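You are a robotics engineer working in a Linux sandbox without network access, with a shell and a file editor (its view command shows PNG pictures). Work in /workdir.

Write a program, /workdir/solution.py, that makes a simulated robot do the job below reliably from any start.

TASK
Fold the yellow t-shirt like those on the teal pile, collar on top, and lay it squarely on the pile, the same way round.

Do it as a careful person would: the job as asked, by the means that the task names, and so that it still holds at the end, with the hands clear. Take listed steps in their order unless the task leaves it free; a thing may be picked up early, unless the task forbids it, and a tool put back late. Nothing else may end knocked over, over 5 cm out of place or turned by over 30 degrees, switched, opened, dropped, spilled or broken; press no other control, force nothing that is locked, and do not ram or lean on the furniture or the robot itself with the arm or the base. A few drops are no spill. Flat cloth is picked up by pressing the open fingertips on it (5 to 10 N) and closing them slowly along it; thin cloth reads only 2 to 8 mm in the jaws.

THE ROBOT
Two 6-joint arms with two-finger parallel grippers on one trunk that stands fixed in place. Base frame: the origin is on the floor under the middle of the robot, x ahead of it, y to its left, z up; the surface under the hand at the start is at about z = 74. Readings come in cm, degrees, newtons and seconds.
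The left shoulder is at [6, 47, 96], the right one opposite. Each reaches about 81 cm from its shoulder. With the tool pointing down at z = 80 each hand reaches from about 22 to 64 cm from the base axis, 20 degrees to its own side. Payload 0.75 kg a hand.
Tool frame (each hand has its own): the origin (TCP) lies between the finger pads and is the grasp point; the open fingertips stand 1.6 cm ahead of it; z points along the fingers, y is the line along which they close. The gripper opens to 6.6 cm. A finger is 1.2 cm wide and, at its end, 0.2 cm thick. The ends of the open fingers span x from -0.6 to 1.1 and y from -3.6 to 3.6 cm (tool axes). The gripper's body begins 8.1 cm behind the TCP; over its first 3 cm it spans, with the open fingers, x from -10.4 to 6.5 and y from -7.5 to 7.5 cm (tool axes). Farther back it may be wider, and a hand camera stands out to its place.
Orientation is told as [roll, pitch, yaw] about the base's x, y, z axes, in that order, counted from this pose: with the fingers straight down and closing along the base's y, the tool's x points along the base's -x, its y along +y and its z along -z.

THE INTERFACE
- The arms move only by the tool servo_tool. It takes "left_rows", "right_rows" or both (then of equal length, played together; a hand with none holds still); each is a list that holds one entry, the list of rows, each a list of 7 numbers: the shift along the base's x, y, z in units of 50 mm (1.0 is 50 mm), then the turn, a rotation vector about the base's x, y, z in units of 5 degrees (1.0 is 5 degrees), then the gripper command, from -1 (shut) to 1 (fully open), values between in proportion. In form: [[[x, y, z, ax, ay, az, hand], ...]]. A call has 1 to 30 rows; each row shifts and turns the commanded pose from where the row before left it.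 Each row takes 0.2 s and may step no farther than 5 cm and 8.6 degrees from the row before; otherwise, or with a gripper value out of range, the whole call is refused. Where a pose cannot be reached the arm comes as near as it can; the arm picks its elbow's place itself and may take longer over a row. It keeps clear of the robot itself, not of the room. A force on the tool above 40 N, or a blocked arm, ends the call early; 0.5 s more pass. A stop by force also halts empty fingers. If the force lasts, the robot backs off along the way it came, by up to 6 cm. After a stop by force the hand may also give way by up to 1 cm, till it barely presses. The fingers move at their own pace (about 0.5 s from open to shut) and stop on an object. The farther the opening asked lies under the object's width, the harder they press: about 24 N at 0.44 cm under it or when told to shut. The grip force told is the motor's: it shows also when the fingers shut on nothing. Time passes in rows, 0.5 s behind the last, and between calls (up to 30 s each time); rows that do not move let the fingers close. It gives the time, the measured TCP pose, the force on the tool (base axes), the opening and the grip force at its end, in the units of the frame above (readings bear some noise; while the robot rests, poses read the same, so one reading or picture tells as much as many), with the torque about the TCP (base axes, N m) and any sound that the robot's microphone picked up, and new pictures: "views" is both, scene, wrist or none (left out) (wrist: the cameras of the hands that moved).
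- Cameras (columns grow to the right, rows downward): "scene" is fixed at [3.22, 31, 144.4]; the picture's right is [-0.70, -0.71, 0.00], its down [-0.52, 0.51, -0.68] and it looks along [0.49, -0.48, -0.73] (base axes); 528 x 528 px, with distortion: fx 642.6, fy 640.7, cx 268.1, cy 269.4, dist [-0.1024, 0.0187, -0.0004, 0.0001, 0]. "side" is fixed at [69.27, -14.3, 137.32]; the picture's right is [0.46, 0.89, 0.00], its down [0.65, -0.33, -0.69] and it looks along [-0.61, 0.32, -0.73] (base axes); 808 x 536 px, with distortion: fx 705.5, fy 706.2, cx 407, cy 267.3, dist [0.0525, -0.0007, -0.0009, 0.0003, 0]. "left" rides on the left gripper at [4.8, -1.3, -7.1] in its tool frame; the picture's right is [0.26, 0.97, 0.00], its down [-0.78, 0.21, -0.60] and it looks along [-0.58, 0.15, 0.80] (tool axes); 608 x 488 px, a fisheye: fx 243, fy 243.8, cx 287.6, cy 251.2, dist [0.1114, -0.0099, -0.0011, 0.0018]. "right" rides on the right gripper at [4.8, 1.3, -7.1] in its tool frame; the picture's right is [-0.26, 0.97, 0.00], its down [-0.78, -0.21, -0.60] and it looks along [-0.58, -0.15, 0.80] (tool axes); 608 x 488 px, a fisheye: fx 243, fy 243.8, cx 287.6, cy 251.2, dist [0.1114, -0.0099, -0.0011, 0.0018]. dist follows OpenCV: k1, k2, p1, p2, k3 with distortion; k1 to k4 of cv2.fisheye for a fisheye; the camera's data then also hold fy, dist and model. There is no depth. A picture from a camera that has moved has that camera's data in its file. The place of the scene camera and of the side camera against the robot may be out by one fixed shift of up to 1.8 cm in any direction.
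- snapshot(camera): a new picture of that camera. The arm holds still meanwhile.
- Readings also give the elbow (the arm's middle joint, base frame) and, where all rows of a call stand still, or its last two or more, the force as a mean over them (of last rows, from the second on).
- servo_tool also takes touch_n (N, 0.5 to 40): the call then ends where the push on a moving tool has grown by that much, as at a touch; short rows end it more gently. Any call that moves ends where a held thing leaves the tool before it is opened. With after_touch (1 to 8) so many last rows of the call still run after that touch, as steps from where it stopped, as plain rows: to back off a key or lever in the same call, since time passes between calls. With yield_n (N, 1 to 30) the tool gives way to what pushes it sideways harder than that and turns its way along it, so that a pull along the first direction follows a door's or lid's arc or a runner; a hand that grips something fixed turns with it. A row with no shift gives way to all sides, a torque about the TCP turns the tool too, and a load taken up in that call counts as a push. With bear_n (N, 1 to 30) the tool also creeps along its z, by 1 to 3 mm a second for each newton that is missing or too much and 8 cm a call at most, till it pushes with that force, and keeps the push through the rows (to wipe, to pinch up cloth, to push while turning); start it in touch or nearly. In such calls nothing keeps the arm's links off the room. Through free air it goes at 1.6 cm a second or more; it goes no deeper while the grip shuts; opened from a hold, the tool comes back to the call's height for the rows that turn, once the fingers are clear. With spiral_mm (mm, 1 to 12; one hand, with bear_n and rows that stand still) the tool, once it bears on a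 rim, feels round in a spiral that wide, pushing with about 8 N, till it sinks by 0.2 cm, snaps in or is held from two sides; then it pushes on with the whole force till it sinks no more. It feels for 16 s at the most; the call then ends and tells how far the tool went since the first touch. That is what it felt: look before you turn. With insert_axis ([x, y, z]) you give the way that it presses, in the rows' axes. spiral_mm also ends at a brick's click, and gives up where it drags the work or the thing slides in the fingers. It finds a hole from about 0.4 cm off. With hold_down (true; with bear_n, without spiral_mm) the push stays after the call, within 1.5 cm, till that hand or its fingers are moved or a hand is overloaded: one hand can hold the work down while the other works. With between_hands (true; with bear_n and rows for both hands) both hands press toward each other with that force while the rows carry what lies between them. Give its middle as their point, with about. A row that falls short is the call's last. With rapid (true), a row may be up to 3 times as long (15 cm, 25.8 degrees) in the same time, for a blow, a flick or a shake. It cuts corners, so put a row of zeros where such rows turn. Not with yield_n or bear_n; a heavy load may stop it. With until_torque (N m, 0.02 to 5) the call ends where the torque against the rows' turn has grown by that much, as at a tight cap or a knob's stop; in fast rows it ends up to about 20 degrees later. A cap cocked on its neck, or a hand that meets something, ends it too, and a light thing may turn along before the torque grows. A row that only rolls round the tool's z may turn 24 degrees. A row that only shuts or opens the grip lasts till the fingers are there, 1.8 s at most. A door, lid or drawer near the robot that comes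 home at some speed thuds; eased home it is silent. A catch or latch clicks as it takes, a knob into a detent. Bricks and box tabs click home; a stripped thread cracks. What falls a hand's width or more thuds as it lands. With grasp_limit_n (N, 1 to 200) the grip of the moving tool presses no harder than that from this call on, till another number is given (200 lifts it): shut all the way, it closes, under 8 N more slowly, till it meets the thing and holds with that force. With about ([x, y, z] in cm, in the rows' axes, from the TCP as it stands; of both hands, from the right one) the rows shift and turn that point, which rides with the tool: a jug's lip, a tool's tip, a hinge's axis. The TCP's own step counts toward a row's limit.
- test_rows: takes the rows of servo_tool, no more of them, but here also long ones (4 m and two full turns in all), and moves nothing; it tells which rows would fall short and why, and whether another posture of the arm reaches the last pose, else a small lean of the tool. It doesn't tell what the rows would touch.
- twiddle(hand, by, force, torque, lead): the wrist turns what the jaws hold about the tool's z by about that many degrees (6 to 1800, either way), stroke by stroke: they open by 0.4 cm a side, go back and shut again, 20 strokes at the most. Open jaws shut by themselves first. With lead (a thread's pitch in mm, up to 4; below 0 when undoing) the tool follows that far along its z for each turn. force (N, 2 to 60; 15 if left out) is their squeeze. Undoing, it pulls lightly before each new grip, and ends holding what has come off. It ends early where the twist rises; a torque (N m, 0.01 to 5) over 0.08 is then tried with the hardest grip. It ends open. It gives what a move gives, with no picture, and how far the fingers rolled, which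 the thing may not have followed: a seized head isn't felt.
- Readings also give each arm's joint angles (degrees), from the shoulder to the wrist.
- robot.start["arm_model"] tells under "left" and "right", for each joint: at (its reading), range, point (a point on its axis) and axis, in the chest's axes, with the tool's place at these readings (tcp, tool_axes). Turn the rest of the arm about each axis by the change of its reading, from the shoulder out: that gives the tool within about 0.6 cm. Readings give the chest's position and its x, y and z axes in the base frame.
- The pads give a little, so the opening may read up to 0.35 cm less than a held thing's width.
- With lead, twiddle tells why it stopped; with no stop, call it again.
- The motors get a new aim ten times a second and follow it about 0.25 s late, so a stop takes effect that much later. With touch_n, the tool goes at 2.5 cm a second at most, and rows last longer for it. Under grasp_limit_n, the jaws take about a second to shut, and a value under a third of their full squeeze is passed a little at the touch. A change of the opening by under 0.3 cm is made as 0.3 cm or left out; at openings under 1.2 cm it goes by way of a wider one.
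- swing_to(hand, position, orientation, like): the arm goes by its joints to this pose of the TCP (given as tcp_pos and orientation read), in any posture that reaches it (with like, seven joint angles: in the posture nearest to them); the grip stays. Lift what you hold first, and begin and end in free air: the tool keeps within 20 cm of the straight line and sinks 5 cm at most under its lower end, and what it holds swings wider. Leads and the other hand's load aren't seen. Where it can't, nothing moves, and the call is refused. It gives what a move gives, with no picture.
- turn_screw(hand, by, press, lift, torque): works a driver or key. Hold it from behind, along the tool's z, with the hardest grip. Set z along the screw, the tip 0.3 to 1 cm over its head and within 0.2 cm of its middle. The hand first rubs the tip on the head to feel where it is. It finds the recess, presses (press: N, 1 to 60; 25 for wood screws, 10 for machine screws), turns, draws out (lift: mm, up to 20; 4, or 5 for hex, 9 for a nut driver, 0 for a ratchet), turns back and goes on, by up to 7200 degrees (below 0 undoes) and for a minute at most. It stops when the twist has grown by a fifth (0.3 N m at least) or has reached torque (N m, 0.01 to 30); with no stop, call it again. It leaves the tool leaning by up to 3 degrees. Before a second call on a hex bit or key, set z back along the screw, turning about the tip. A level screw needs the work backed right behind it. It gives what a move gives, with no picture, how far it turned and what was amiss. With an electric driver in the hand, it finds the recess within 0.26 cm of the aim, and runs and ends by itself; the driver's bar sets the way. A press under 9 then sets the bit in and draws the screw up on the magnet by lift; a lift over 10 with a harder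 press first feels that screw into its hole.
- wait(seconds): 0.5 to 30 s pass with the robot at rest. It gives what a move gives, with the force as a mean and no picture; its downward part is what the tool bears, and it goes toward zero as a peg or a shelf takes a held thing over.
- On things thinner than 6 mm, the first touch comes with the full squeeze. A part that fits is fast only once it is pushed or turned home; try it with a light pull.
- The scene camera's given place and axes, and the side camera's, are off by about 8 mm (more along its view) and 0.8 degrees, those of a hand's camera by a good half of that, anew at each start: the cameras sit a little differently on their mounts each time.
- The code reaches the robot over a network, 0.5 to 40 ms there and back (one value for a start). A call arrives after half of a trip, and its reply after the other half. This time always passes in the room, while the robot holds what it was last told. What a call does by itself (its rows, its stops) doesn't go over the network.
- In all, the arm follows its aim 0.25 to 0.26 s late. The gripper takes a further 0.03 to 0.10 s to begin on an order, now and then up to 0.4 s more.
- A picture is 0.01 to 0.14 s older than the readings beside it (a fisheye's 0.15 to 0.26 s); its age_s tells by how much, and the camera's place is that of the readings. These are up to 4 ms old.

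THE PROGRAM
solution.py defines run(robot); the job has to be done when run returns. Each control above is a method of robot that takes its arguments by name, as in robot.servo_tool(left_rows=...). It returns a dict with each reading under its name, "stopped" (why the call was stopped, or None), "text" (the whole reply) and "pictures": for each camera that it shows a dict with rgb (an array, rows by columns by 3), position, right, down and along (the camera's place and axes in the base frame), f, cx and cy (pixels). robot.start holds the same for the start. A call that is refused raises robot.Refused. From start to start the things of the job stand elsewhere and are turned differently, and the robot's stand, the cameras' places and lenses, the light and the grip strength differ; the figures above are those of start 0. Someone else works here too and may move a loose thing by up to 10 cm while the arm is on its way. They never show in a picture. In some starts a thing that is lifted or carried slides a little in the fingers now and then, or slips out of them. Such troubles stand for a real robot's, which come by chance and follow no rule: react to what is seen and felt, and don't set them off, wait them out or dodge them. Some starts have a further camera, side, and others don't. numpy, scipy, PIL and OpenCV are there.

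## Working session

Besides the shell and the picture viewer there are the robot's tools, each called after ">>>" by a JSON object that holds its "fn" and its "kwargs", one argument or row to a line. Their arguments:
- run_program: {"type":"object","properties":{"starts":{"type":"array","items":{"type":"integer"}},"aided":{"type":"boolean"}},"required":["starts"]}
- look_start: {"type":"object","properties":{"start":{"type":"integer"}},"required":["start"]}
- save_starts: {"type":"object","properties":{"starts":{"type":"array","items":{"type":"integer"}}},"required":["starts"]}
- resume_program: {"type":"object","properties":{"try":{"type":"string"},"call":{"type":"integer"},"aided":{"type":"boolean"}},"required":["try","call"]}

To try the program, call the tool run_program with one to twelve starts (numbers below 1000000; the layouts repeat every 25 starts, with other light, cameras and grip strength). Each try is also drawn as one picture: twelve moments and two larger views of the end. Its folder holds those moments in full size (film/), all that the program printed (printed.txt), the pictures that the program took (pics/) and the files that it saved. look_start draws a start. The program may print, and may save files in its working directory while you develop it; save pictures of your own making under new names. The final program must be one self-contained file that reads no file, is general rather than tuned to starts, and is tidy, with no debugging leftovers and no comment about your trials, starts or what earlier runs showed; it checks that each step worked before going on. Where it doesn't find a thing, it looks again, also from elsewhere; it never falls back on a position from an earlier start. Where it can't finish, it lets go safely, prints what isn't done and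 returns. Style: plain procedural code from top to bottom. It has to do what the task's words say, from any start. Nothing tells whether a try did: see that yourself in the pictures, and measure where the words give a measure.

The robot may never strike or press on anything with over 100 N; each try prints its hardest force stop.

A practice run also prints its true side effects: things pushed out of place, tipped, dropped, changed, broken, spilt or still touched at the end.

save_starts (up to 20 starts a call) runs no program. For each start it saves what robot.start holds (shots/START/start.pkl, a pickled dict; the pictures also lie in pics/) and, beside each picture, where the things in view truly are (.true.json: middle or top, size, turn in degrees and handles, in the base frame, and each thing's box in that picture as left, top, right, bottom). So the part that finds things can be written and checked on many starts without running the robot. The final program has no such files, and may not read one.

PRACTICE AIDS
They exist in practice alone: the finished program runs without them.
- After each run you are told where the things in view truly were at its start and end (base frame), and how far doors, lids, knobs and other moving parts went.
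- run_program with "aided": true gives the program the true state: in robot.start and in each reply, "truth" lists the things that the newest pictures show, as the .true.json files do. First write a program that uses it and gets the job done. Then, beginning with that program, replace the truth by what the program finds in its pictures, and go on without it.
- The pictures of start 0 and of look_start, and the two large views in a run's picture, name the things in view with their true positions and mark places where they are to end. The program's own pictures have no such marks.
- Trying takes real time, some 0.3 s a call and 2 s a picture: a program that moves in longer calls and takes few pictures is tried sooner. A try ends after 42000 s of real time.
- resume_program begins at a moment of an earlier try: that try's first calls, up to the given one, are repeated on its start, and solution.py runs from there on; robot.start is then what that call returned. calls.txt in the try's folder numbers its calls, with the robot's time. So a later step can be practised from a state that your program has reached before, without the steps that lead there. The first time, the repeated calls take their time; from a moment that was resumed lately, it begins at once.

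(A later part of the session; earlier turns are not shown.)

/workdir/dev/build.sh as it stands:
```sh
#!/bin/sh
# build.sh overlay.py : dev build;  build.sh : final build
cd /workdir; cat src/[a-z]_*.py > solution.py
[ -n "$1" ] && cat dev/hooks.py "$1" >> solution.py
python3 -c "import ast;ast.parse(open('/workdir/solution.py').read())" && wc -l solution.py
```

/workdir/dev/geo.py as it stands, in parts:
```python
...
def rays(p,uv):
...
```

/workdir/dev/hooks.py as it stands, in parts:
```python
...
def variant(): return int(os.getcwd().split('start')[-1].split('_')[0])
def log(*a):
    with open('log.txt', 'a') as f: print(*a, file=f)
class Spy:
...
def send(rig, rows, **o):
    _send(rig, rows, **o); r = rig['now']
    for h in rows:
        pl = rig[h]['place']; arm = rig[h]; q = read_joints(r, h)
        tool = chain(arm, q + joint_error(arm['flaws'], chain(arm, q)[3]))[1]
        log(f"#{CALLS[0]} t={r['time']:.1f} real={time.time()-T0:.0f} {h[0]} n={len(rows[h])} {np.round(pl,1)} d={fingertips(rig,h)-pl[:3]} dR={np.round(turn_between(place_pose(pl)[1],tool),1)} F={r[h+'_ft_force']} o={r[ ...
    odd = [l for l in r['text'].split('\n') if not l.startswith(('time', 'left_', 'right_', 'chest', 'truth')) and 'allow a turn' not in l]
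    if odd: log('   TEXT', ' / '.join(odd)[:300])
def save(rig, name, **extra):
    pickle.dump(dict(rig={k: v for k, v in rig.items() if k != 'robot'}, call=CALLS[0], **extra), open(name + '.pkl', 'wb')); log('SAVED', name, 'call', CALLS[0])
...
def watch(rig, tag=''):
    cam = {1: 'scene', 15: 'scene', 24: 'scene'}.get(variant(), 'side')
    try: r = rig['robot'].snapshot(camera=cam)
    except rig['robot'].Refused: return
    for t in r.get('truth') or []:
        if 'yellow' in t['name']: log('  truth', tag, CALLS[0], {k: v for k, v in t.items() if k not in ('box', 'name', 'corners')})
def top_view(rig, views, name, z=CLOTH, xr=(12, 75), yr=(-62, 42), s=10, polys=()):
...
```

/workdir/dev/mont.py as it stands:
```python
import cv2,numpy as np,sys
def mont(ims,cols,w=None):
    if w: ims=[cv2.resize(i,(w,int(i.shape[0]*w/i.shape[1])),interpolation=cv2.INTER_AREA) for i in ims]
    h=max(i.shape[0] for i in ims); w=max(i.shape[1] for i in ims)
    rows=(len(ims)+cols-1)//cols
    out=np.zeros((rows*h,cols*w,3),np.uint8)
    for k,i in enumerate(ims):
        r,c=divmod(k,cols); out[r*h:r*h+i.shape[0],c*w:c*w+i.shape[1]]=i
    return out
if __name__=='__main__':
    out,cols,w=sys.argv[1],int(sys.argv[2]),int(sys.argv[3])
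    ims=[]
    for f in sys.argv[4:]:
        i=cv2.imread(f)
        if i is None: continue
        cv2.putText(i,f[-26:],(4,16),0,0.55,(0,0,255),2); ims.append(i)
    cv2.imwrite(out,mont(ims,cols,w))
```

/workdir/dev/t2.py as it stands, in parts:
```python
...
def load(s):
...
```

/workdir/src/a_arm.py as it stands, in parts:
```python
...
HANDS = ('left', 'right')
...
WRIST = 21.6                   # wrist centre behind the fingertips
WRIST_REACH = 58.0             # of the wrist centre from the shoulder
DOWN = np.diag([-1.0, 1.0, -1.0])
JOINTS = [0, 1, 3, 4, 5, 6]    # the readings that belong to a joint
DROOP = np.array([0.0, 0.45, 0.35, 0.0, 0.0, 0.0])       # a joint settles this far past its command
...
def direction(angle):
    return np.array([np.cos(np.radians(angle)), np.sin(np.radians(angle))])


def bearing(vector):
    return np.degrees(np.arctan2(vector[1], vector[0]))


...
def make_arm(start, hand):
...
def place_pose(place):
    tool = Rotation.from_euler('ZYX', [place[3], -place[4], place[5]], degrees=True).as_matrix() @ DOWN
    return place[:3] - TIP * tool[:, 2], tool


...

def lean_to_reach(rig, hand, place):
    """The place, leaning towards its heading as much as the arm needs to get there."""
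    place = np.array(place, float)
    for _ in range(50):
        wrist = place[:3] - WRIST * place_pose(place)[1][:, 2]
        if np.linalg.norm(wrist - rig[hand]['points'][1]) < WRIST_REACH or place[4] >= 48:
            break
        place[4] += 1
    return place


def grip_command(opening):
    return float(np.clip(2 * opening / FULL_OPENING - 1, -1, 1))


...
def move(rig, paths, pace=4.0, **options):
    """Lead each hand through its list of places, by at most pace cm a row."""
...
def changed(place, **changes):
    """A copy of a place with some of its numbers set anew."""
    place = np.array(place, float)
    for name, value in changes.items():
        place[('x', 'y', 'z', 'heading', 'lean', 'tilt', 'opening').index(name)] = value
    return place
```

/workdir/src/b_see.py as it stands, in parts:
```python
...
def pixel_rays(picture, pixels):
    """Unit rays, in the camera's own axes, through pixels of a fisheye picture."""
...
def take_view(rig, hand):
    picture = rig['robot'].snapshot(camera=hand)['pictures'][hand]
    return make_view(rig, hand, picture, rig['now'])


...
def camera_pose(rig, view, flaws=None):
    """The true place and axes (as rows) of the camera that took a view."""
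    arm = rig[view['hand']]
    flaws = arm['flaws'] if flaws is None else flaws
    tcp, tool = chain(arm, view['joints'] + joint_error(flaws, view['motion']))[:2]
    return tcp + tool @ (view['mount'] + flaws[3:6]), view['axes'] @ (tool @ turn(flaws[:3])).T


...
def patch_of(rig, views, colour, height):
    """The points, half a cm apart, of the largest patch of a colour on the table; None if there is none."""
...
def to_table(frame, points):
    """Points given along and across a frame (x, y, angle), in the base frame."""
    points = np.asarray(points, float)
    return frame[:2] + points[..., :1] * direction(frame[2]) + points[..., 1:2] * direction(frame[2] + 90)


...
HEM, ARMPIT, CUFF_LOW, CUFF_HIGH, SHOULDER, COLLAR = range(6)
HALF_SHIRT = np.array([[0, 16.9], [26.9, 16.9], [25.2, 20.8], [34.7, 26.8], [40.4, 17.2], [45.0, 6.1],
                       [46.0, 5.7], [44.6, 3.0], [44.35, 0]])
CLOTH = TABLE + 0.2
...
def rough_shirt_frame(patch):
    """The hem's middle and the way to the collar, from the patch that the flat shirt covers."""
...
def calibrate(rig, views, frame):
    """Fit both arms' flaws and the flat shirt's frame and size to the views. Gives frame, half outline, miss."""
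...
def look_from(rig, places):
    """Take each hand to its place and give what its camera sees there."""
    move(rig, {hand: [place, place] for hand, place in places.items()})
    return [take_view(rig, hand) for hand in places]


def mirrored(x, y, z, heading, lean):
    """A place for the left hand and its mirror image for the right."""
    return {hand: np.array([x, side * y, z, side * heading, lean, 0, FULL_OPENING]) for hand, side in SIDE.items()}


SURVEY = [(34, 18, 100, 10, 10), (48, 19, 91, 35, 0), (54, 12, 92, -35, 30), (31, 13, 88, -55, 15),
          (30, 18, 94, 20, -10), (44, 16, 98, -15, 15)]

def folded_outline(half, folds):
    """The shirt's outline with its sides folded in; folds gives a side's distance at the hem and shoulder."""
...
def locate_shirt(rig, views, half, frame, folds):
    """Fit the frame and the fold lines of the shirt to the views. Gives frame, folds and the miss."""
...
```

View /workdir/dev/z.png

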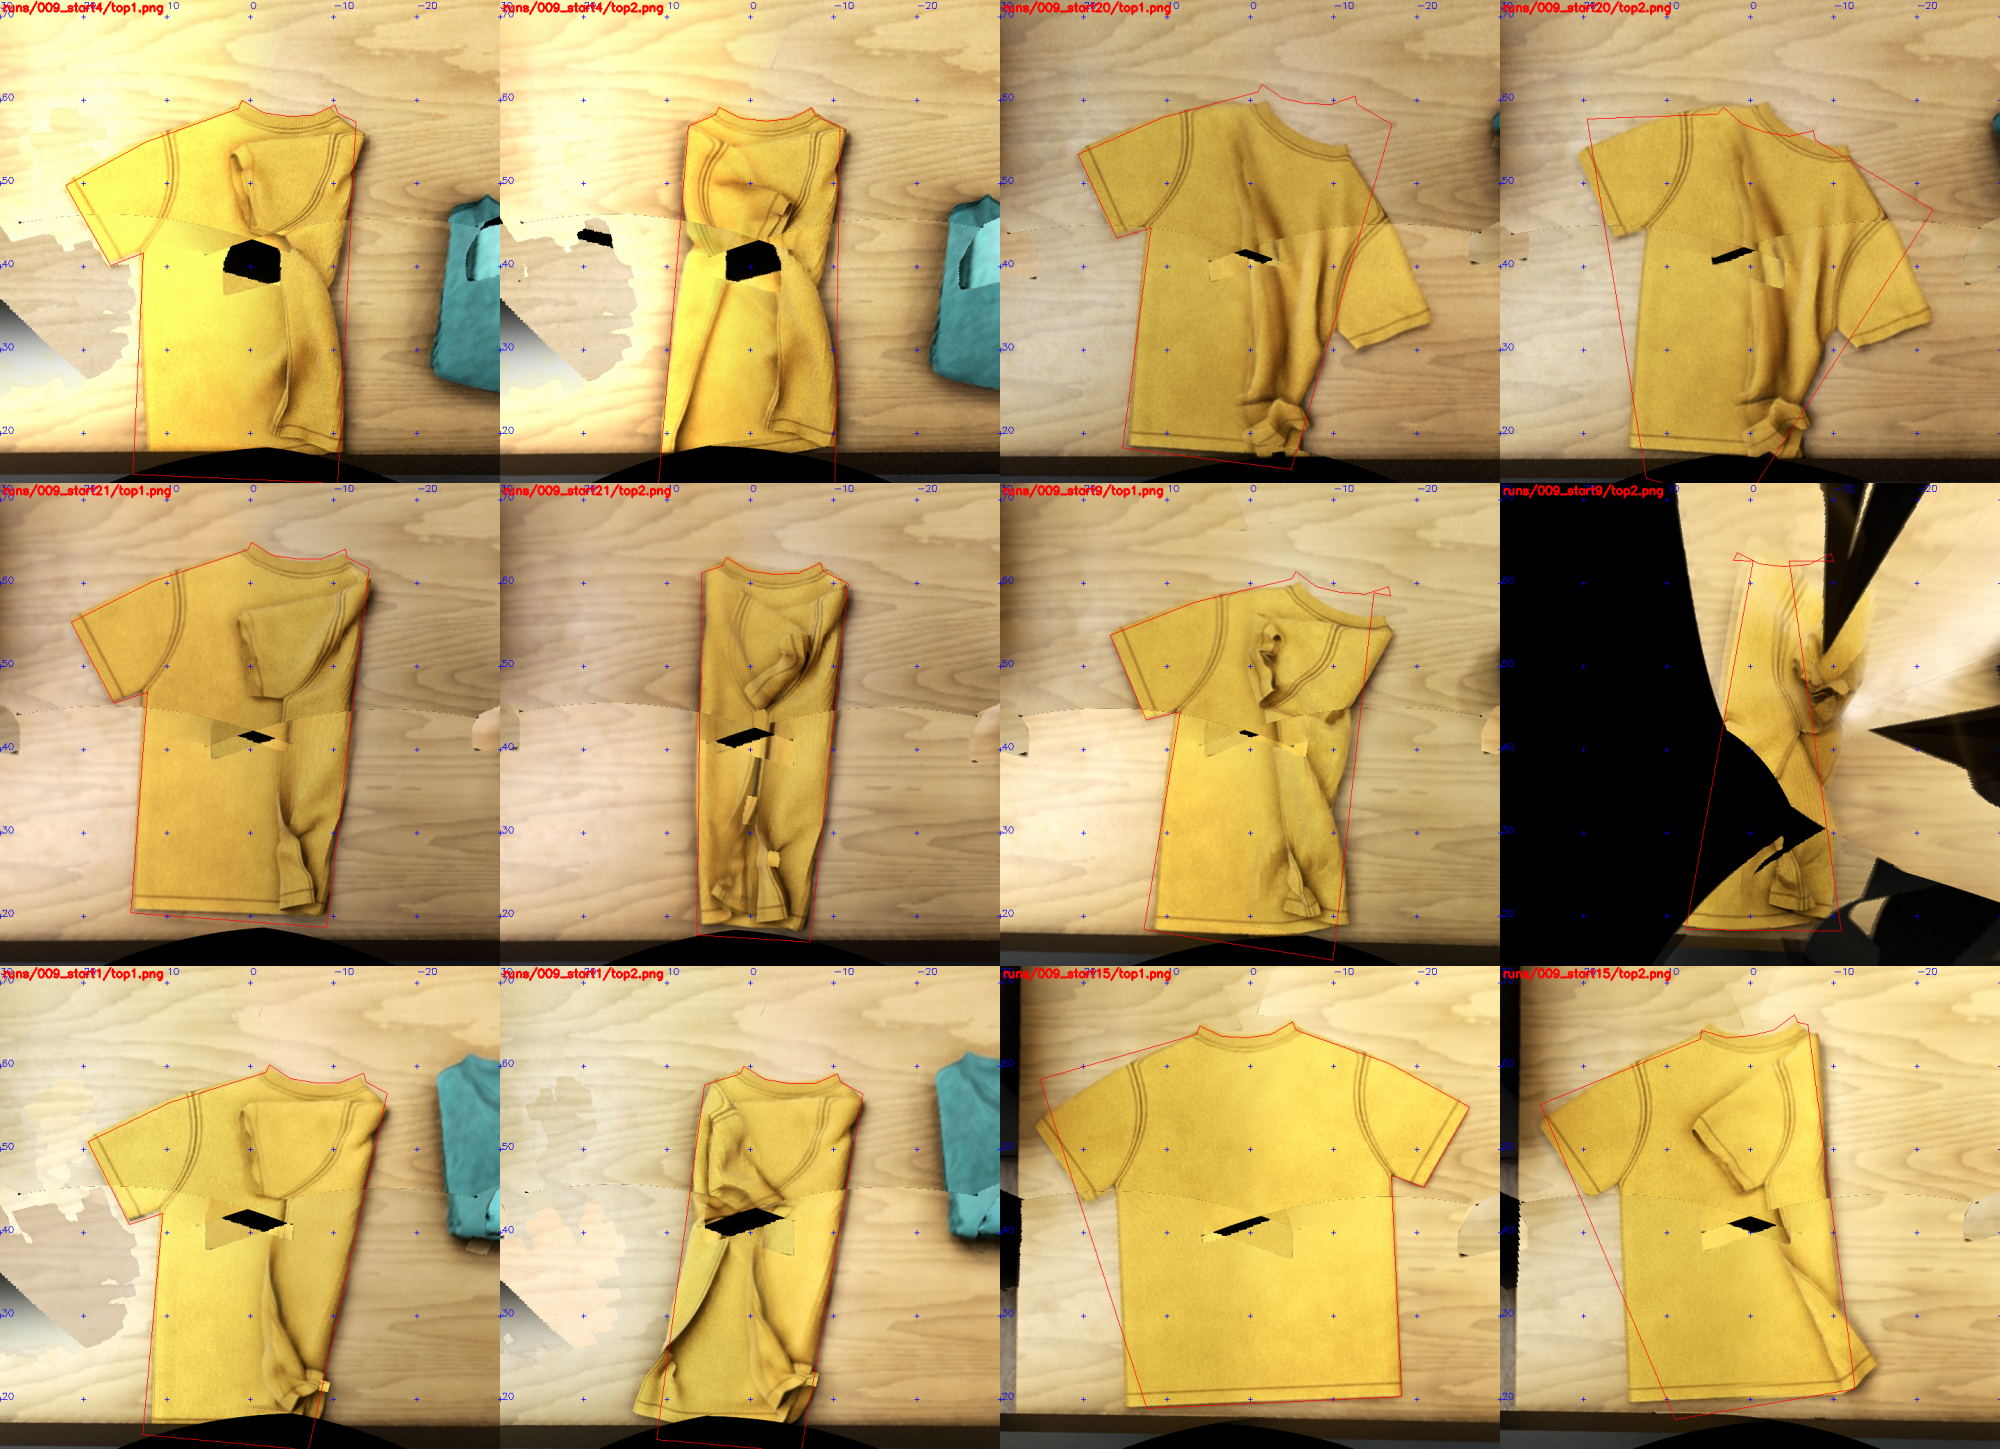

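```bash
cd /workdir
grep -B2 -A3 "48 N" runs/009_start15/log.txt | head -12 | cut -c1-220; python3 dev/mont.py dev/z.png 3 640 runs/009_start15/pics/00[25]_left.png runs/009_start15/pics/000_{side,scene}.png runs/009_start15/film/*0[45]*; ls runs/009_start15/film
```

```text
#19 t=19.2 real=30 r n=12 [ 24.   13.9  88.  -60.  -30.    0.    3.4] d=[ 0.79 -9.09  3.33] dR=[-37.1 -24.8   9.7] F=[-0.8, -4.3, 1.0] o=3.65 g=0.0  
   TEXT right hand out of reach, approached as far as the arm can: row 18 (row 18: the arm is stretched; short by 0.2 cm and 4.0 degrees)
#20 t=21.6 real=32 l n=3 [48.8 22.3 76.2 34.5  0.   0.   3.9] d=[-0.19 -0.7   7.4 ] dR=[-0.8 -1.4  1.2] F=[-4.3, 2.0, -0.7] o=3.84 g=0.0  stopped in row 9 (left hand): the force on the tool passed its limit at 48 N (the 
#20 t=21.6 real=32 r n=3 [ 24.   13.9  76.2 -60.  -30.    0.    3.4] d=[-0.05 -0.81  3.54] dR=[-1.9  1.2 -0.6] F=[-0.9, -2.3, -2.3] o=3.34 g=0.0  stopped in row 9 (left hand): the force on the tool passed its limit at 48
   TEXT stops so far: 1, the hardest at 48 N / stopped in row 9 (left hand): the force on the tool passed its limit at 48 N (the readings are from after the stop); the commanded pose is now the measured one
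#21 t=22.6 real=33 l n=2 [48.8 22.3 74.4 34.5  0.   0.   3.9] d=[ 0.34 -0.9   9.36] dR=[-1.8 -3.4  2.3] F=[-4.2, 3.0, -1.4] o=3.84 g=0.0  stopped in row 3 (left hand): the force on the tool passed its limit at 49 N (the 
#21 t=22.6 real=33 r n=2 [ 24.   13.9  74.4 -60.  -30.    0.    3.4] d=[ 0.   -0.36  4.79] dR=[-0.7  0.6 -0.1] F=[-1.6, -1.0, -1.4] o=3.34 g=0.0  stopped in row 3 (left hand): the force on the tool passed its limit at 49
   TEXT stops so far: 2, the hardest at 49 N / stopped in row 3 (left hand): the force on the tool passed its limit at 49 N (the readings are from after the stop); the commanded pose is now the measured one
00_0s.png
01_11s.png
02_19s.png
03_26s.png
04_34s.png
05_37s.png
06_43s.png
07_50s.png
08_56s.png
09_62s.png
10_69s.png
11_69s.png
```

View /workdir/dev/z.png

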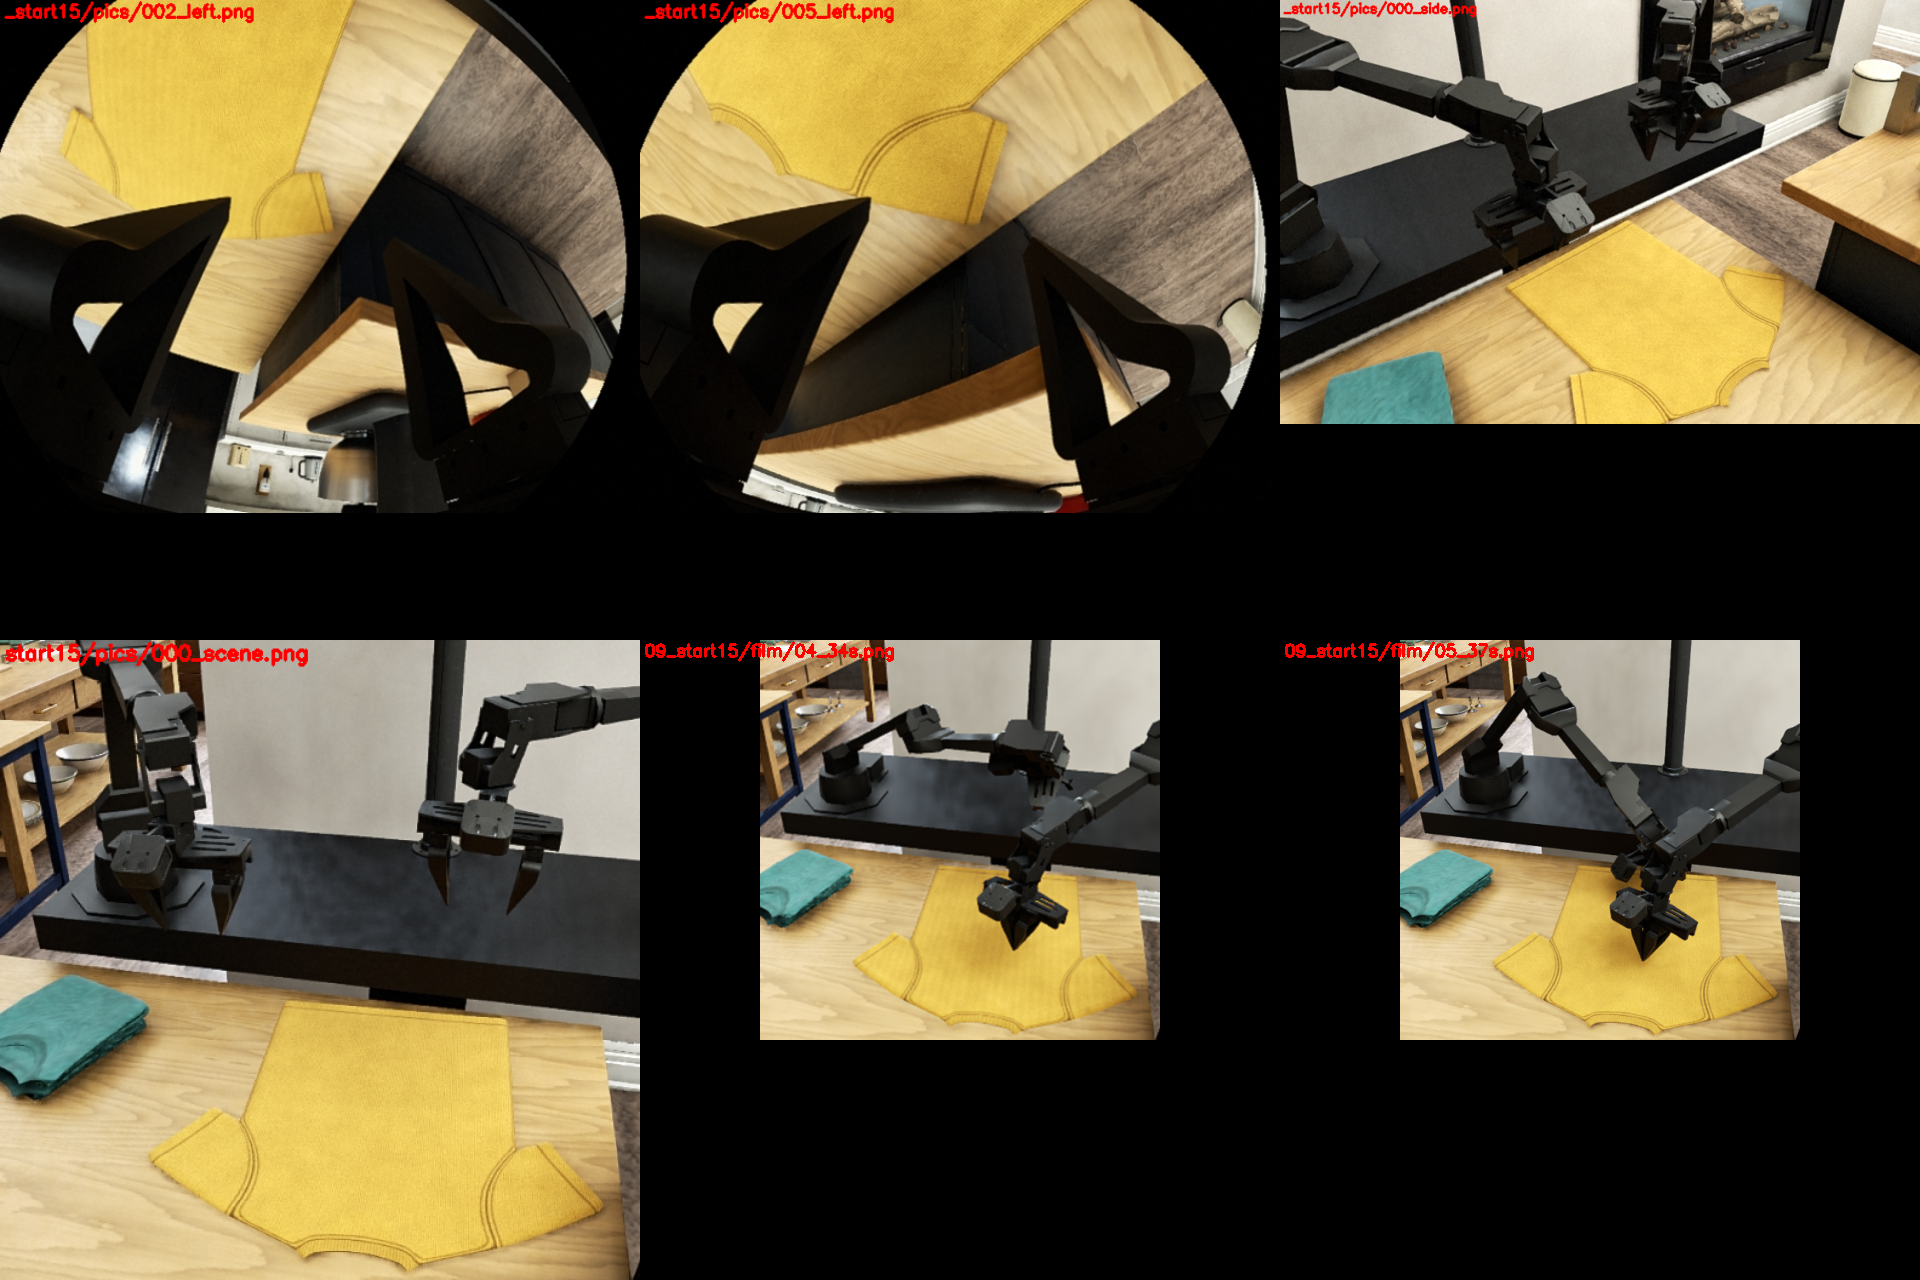

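```bash
cd /tmp; cat > /workdir/dev/t6.py <<'E'
import sys; sys.path.insert(0,'/workdir'); sys.path.insert(0,'/workdir/dev'); from solution import *
import json, geo
from mont import mont
d=pickle.load(open('/workdir/runs/009_start15/calib.pkl','rb')); rig=d['rig']; v=d['views'][0]
o,A=camera_pose(rig,v); r=pixel_rays(v['picture'],np.array([[340.,283]]))@A
p=json.load(open('/workdir/runs/009_start15/pics/000_side.json')); p.setdefault('model','pinhole'); print(p.keys())
p['f']=p.get('f',p.get('fx')); r2=geo.rays(p,[[635,228.5]]); o2=np.array(p['position'])
t=np.linalg.lstsq(np.c_[r[0],-r2[0]],o2-o,rcond=None)[0]; print(o+t[0]*r[0],o2+t[1]*r2[0]); z=(o+t[0]*r[0])[2]
ims=[]
for s in (15,4,20,21,9,1):
    d=pickle.load(open(f'/workdir/runs/009_start{s}/calib.pkl','rb')); print(s,d['frame'],to_table(d['frame'],d['half'][CUFF_HIGH]))
    im=top_view(d['rig'],d['views'][:1],'/tmp/a',z=z,xr=(30,90),yr=(10,60),s=8); ims.append(im)
cv2.imwrite('/workdir/dev/z.png',mont(ims,3))
E
python3 /workdir/dev/t6.py
```

```text
dict_keys(['position', 'right', 'down', 'along', 'f', 'cx', 'cy', 'fy', 'dist', 'model', 'age_s'])
[45.77 25.83 92.58] [46.28 27.21 94.12]
15 [19.68 -1.57  2.45] [52.87 26.19]
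4 [19.55  6.74 -0.29] [53.95 32.86]
20 [20.36  4.81 -0.63] [54.95 30.85]
21 [21.06  7.24 -6.46] [58.15 29.72]
9 [20.32  5.47 -6.93] [57.46 27.54]
1 [19.39 12.12 -3.88] [55.52 36.31]
```

View /workdir/dev/z.png

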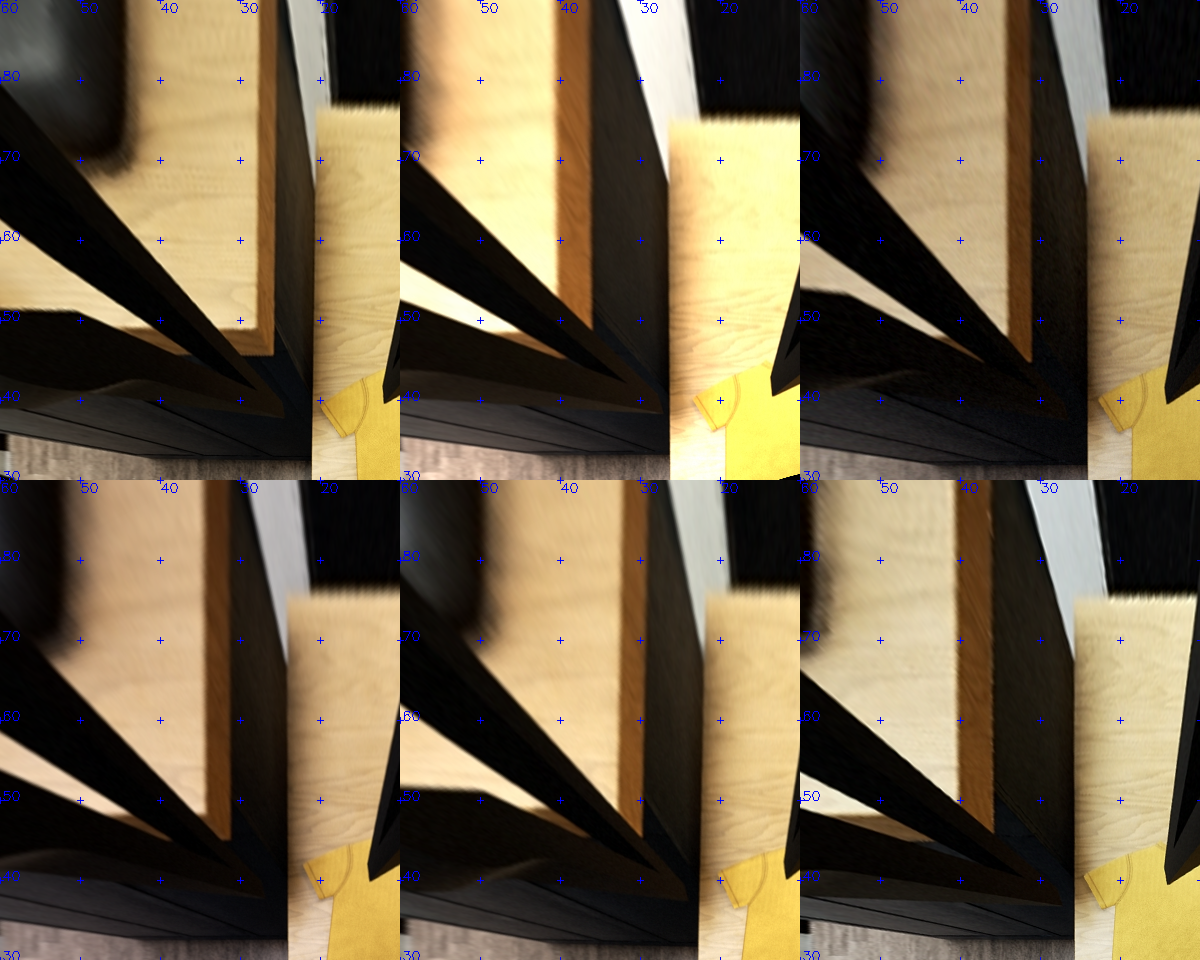

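```bash
cd /workdir
python3 - <<'E'
p='/workdir/src/a_arm.py'; s=open(p).read()
old=s[s.index('def lean_to_reach'):s.index('def grip_command')]
new='''def stretch(rig, hand, place):
    """How far the wrist is from the shoulder when the hand is at this place."""
    return np.linalg.norm(place[:3] - WRIST * place_pose(place)[1][:, 2] - rig[hand]['points'][1])


def lean_to_reach(rig, hand, place):
    """The place, leaning away from the shoulder as much as the arm needs to get there."""
    place = np.array(place, float)
    away = np.sign(direction(place[3]) @ (place[:2] - rig[hand]['points'][1, :2]))
    while stretch(rig, hand, place) > WRIST_REACH and away * place[4] < MOST_LEAN:
        place[4] += 0.5 * away
    return place


'''
s=s.replace(old,new).replace("WRIST_REACH = 58.0             # of the wrist centre from the shoulder\n","WRIST_REACH = 58.0             # of the wrist centre from the shoulder\nMOST_LEAN = 48\n")
open(p,'w').write(s)
p='/workdir/src/b_see.py'; s=open(p).read()
s=s.replace('''SURVEY = [(34, 18, 100, 10, 10), (48, 19, 91, 35, 0), (54, 12, 92, -35, 30), (31, 13, 88, -55, 15),
          (30, 18, 94, 20, -10), (44, 16, 98, -15, 15)]''','''SURVEY = [(34, 17, 100, 10, 10), (47, 15, 91, 35, 0), (54, 12, 92, -35, 30), (31, 13, 88, -70, 20),
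          (30, 17, 94, 20, -10), (44, 15, 98, -15, 15)]''')
open(p,'w').write(s)
E
cat > dev/e4.py <<'E'
def pinch(rig, grips, slide, force=7):
    move(rig, {h: [changed(p, z=p[2] + 6), changed(p, z=p[2] + 2.0)] for h, p in grips.items()})
    move(rig, {h: [changed(p, z=p[2] + 0.2)] for h, p in grips.items()}, pace=1.0)
    send(rig, {h: np.array([[0] * 6 + [grip_command(p[6])]] * 5) for h, p in grips.items()}, bear_n=force)
    n = 6
    send(rig, {h: np.array([[*slide[h] / n / 5, 0, 0, 0, 0, grip_command(o)] for o in np.linspace(p[6], 0, n + 1)[1:]] + [[0] * 6 + [-1]]) for h, p in grips.items()}, bear_n=force)
    for h, p in grips.items():
        rig[h]['place'] = changed(p, x=p[0] + slide[h][0], y=p[1] + slide[h][1], opening=0)

# cuff depth, opening, push; hem heading, inset, opening, end lean, push
VARIANTS = {4: ((2.6, 3.6, 3.0), (90, 0.9, 2.4, 45, 0.0)), 20: ((2.9, 3.9, 3.0), (60, 0.9, 2.8, 30, 0.0)),
            21: ((2.9, 3.9, 2.0), (90, 0.6, 2.2, 25, 0.0)), 9: ((2.6, 3.6, 2.0), (50, 0.6, 3.0, 30, 1.5)),
            1: ((2.6, 3.6, 3.0), (70, 0.9, 2.6, 45, 0.0)), 15: ((2.9, 3.9, 3.0), (90, 0.9, 3.0, 45, 1.0))}

def side_fold(rig, frame, half, s, edge, pull, layer):
    (d, op, push), (hh, inset, hop, endlean, hpush) = VARIANTS[variant()]
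    same, other = ('right', 'left') if s < 0 else ('left', 'right')
    a = bearing(half[CUFF_HIGH] - half[CUFF_LOW]); inward = direction(a - 90); m = np.array([1, s])
    mid = (half[CUFF_HIGH] + half[CUFF_LOW]) / 2
    cuff = mid + inward * (d - op / 2); cs = inward * op / 2
    hem = np.array([3, half[HEM][1] - inset])
    hs = direction(hh - 90) * hop / 2
    grips = {same: np.array([*to_table(frame, cuff * m), CLOTH, frame[2] + s * a, 20 * (s > 0), 0, op])}
    while True:
        g = lean_to_reach(rig, other, np.array([*to_table(frame, hem * m), CLOTH, s * hh, 15, 0, hop]))
        if g[0] >= 26.3 + (hh < 85) * (0.8 + max(0, g[4] - 15) * 0.1 * np.cos(np.radians(hh)) * 1.6): break
        hem[0] += 0.1
    grips[other] = g
    slide = {same: to_table(frame, cs * m) - frame[:2], other: to_table(frame, hs * m) - frame[:2]}
    move(rig, {h: [changed(p, z=90)] for h, p in grips.items()})
    pinch(rig, grips, slide); watch(rig, 'closed')
    held = {same: cuff + cs, other: hem + hs}
    fold = edge + 1.4
    def at(h, phi, shift, rise=0.8):
        u, v = held[h]; r = v - fold; f = np.radians(phi)
        xy = to_table(frame, [u, s * (fold + r * np.cos(f))]) + [0, shift]
        z = CLOTH + max(rise * r * np.sin(f), 0) + (1.6 + layer * (h == same)) * min(1, phi / 40)
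        head, lean = grips[h][3:5]; k = np.clip((phi - 30) / 120, 0, 1)
        if h == same: head = frame[2] + s * a * (1 - 2 * k); lean = lean * (1 - k) + 15 * k
        else: head = head + k * 0; lean = lean * (1 - k) + endlean * k
        return np.array([*xy, z, head, lean, 0, 0])
    move(rig, {h: [at(h, 12, 0), at(h, 25, 0)] + [at(h, 25, pull)] * bool(pull) for h in grips}, pace=2.0)
    watch(rig, 'pulled')
    move(rig, {h: [at(h, p, pull) for p in (50, 70, 90, 110, 130, 150)] for h in grips}, pace=2.5)
    move(rig, {h: [at(h, p, pull) for p in (165, 180)] for h in grips}, pace=1.5)
    watch(rig, 'down'); take_view(rig, same); take_view(rig, other)
    fw = {same: np.r_[-s * direction(frame[2] + 90) * push, np.zeros(5)], other: np.r_[-s * direction(frame[2] + 90) * hpush - slide[other] * [1, 0], np.zeros(5)]}
    move(rig, {h: [changed(rig[h]['place'] + fw[h] * k, opening=o) for k, o in ((0.3, 1.3), (0.7, 2.6), (1, 2.6))] + [changed(rig[h]['place'] + fw[h], opening=2.6, z=84)] for h in grips}, pace=3)
    return frame + [0, pull, 0]

def survey(rig):
    return look_from(rig, mirrored(29, 13, 97, 0, -3)) + look_from(rig, mirrored(51, 13, 97, -10, 8))

def run(robot):
    rig = {'robot': Spy(robot), 'now': robot.start, **{h: make_arm(robot.start, h) for h in HANDS}}
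    views = []
    for spot in SURVEY:
        views += look_from(rig, mirrored(*spot))
    frame = rough_shirt_frame(patch_of(rig, views, 'yellow', CLOTH))
    frame, half, miss = calibrate(rig, views, frame)
    log('calib', frame, half[6] / HALF_SHIRT[6], miss)
    save(rig, 'calib', frame=frame, half=half, views=views)
    folds = {}
    for side in (-1, 1):
        pull = -max(3, to_table(frame, [7, 0])[1] - 2.5, to_table(frame, [30, 0])[1] - 5) if side < 0 else 0
        frame = side_fold(rig, frame, half, side, 9.45, pull, 0.7 * (side > 0)); log('expected', frame)
        views = survey(rig); folds[side] = (9.45, 9.45); watch(rig, 'end')
        frame, folds, miss = locate_shirt(rig, views, half, frame, folds); log('FIT', frame, folds, miss)
        top_view(rig, views, f'top{len(folds)}', xr=(14, 72), yr=(-24, 32), s=12, polys=[to_table(frame, folded_outline(half, folds))])
        save(rig, f'fold{len(folds)}', frame=frame, half=half, folds=folds, views=views)
E
python3 - <<'E'
p='/workdir/dev/hooks.py'; s=open(p).read()
s=s.replace("    if odd: log('   TEXT', ' / '.join(odd)[:300])","    if odd: log('   TEXT', ' / '.join(odd)[:300])\n    if r['stopped'] and 'force' in r['stopped']: raise SystemExit('force stop')")
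open(p,'w').write(s)
E
dev/build.sh dev/e4.py
```

```text
522 solution.py
```

>>> {"fn": "run_program", "kwargs": {
  "starts": [4,20,21,9,1,15],
  "aided": true
}}

```text
start 4: the program ran to its end; ended at 61 s after 60 calls; force stops 0; side effects: none; picture: runs/010_start4/film.png
truly, at the start (base frame, cm): yellow t-shirt middle [42.1, 5.8, 74.2], its own corners (two of the hem, then the upper outer ends) [[18.8, -10.7, 74.2], [19.1, 22.6, 74.2], [53.8, 30.9, 74.3], [53.4, -19.5, 74.3]], the middle of its top edge [62.4, 5.6, 74.2], 100% lying open; folded teal t-shirt middle [35.4, -31.5, 77.1], turned -99.0 degrees; folded teal t-shirt middle [36.3, -33.0, 75.0], turned -101.0 degrees
truly, at the end (base frame, cm): yellow t-shirt middle [42.1, 3.4, 74.8], its own corners (two of the hem, then the upper outer ends) [[21.3, -3.6, 74.8], [22.1, 19.4, 74.5], [54.1, 2.6, 76.6], [50.4, 5.9, 76.1]], the middle of its top edge [61.9, 3.3, 74.2], 60% lying open; folded teal t-shirt middle [35.4, -31.5, 77.1], turned -99.0 degrees; folded teal t-shirt middle [36.3, -33.0, 75.0], turned -101.0 degrees

start 20: the program ran to its end; ended at 59 s after 60 calls; force stops 0; side effects: none; picture: runs/010_start20/film.png
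truly, at the start (base frame, cm): yellow t-shirt middle [43.5, 4.5, 74.2], its own corners (two of the hem, then the upper outer ends) [[20.2, -11.9, 74.2], [20.5, 21.4, 74.2], [55.3, 29.6, 74.3], [54.7, -20.9, 74.3]], the middle of its top edge [63.8, 4.3, 74.2], 100% lying open
truly, at the end (base frame, cm): yellow t-shirt middle [42.5, 2.8, 74.7], its own corners (two of the hem, then the upper outer ends) [[20.1, -2.5, 75.6], [23.1, 12.0, 76.9], [53.2, -2.9, 75.8], [53.4, 7.0, 74.9]], the middle of its top edge [62.3, 2.3, 74.2], 54% lying open; folded teal t-shirt middle [50.8, -39.5, 77.1], turned -69.0 degrees; folded teal t-shirt middle [52.1, -39.7, 75.0], turned -71.0 degrees

start 21: the program ran to its end; ended at 60 s after 60 calls; force stops 0; side effects: none; picture: runs/010_start21/film.png
truly, at the start (base frame, cm): yellow t-shirt middle [43.9, 4.4, 74.2], its own corners (two of the hem, then the upper outer ends) [[19.0, -9.5, 74.2], [22.8, 23.6, 74.2], [58.2, 28.2, 74.3], [52.4, -22.0, 74.3]], the middle of its top edge [64.1, 2.1, 74.2], 100% lying open; folded teal t-shirt middle [35.8, -42.1, 77.1], turned -80.0 degrees; folded teal t-shirt middle [37.2, -42.0, 75.0], turned -82.0 degrees
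truly, at the end (base frame, cm): yellow t-shirt middle [43.8, 1.7, 74.7], its own corners (two of the hem, then the upper outer ends) [[21.4, -11.0, 74.2], [27.2, 20.3, 74.8], [55.0, -3.0, 76.5], [54.3, 3.3, 75.3]], the middle of its top edge [63.3, -0.9, 74.2], 63% lying open; folded teal t-shirt middle [35.8, -42.1, 77.1], turned -80.0 degrees; folded teal t-shirt middle [37.2, -42.0, 75.0], turned -82.0 degrees

start 9: the program ran to its end; ended at 60 s after 60 calls; force stops 0; side effects: none; picture: runs/010_start9/film.png
truly, at the start (base frame, cm): yellow t-shirt middle [43.0, 3.5, 74.2], its own corners (two of the hem, then the upper outer ends) [[18.3, -10.8, 74.2], [21.6, 22.4, 74.2], [56.9, 27.5, 74.3], [52.0, -22.7, 74.3]], the middle of its top edge [63.2, 1.6, 74.2], 100% lying open; folded teal t-shirt middle [46.7, -40.4, 77.1], turned -61.0 degrees; folded teal t-shirt middle [47.9, -40.9, 75.0], turned -63.0 degrees
truly, at the end (base frame, cm): yellow t-shirt middle [41.9, 1.0, 74.7], its own corners (two of the hem, then the upper outer ends) [[20.8, -12.9, 74.2], [21.9, 9.3, 76.8], [53.0, -3.3, 75.9], [54.0, 3.6, 75.0]], the middle of its top edge [61.7, 0.1, 74.2], 59% lying open; folded teal t-shirt middle [46.7, -40.4, 77.1], turned -61.0 degrees; folded teal t-shirt middle [47.9, -40.9, 75.0], turned -63.0 degrees

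start 1: the program ran to its end; ended at 58 s after 60 calls; force stops 0; side effects: child tee is still touched; picture: runs/010_start1/film.png
truly, at the start (base frame, cm): yellow t-shirt middle [42.6, 10.3, 74.2], its own corners (two of the hem, then the upper outer ends) [[18.4, -4.8, 74.2], [20.6, 28.4, 74.2], [55.7, 34.7, 74.3], [52.4, -15.7, 74.3]], the middle of its top edge [62.8, 8.9, 74.2], 100% lying open; folded teal t-shirt middle [49.2, -30.9, 77.1], turned -86.0 degrees; folded teal t-shirt middle [50.6, -31.5, 75.0], turned -89.0 degrees
truly, at the end (base frame, cm): yellow t-shirt middle [42.6, 3.0, 74.7], its own corners (two of the hem, then the upper outer ends) [[18.4, -4.9, 75.8], [23.8, 13.7, 76.4], [54.7, 0.6, 75.5], [52.4, 6.1, 74.9]], the middle of its top edge [62.6, 0.8, 74.2], 59% lying open; folded teal t-shirt middle [49.2, -30.9, 77.1], turned -86.0 degrees; folded teal t-shirt middle [50.6, -31.5, 75.0], turned -89.0 degrees

start 15: the program ran to its end; ended at 61 s after 60 calls; force stops 0; side effects: none; picture: runs/010_start15/film.png
truly, at the start (base frame, cm): yellow t-shirt middle [42.1, -0.4, 74.2], its own corners (two of the hem, then the upper outer ends) [[20.0, -18.4, 74.2], [18.0, 14.9, 74.2], [52.1, 25.5, 74.3], [55.1, -24.9, 74.3]], the middle of its top edge [62.4, 0.8, 74.2], 100% lying open; folded teal t-shirt middle [36.6, -46.7, 77.1], turned -110.0 degrees; folded teal t-shirt middle [37.2, -47.5, 75.0], turned -112.0 degrees
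truly, at the end (base frame, cm): yellow t-shirt middle [41.4, -2.1, 74.9], its own corners (two of the hem, then the upper outer ends) [[21.1, -11.5, 75.2], [23.4, 5.2, 75.2], [53.3, -2.9, 77.1], [54.5, -1.1, 74.9]], the middle of its top edge [61.1, -0.6, 74.2], 50% lying open; folded teal t-shirt middle [36.6, -46.7, 77.1], turned -110.0 degrees; folded teal t-shirt middle [37.2, -47.5, 75.0], turned -112.0 degrees
```

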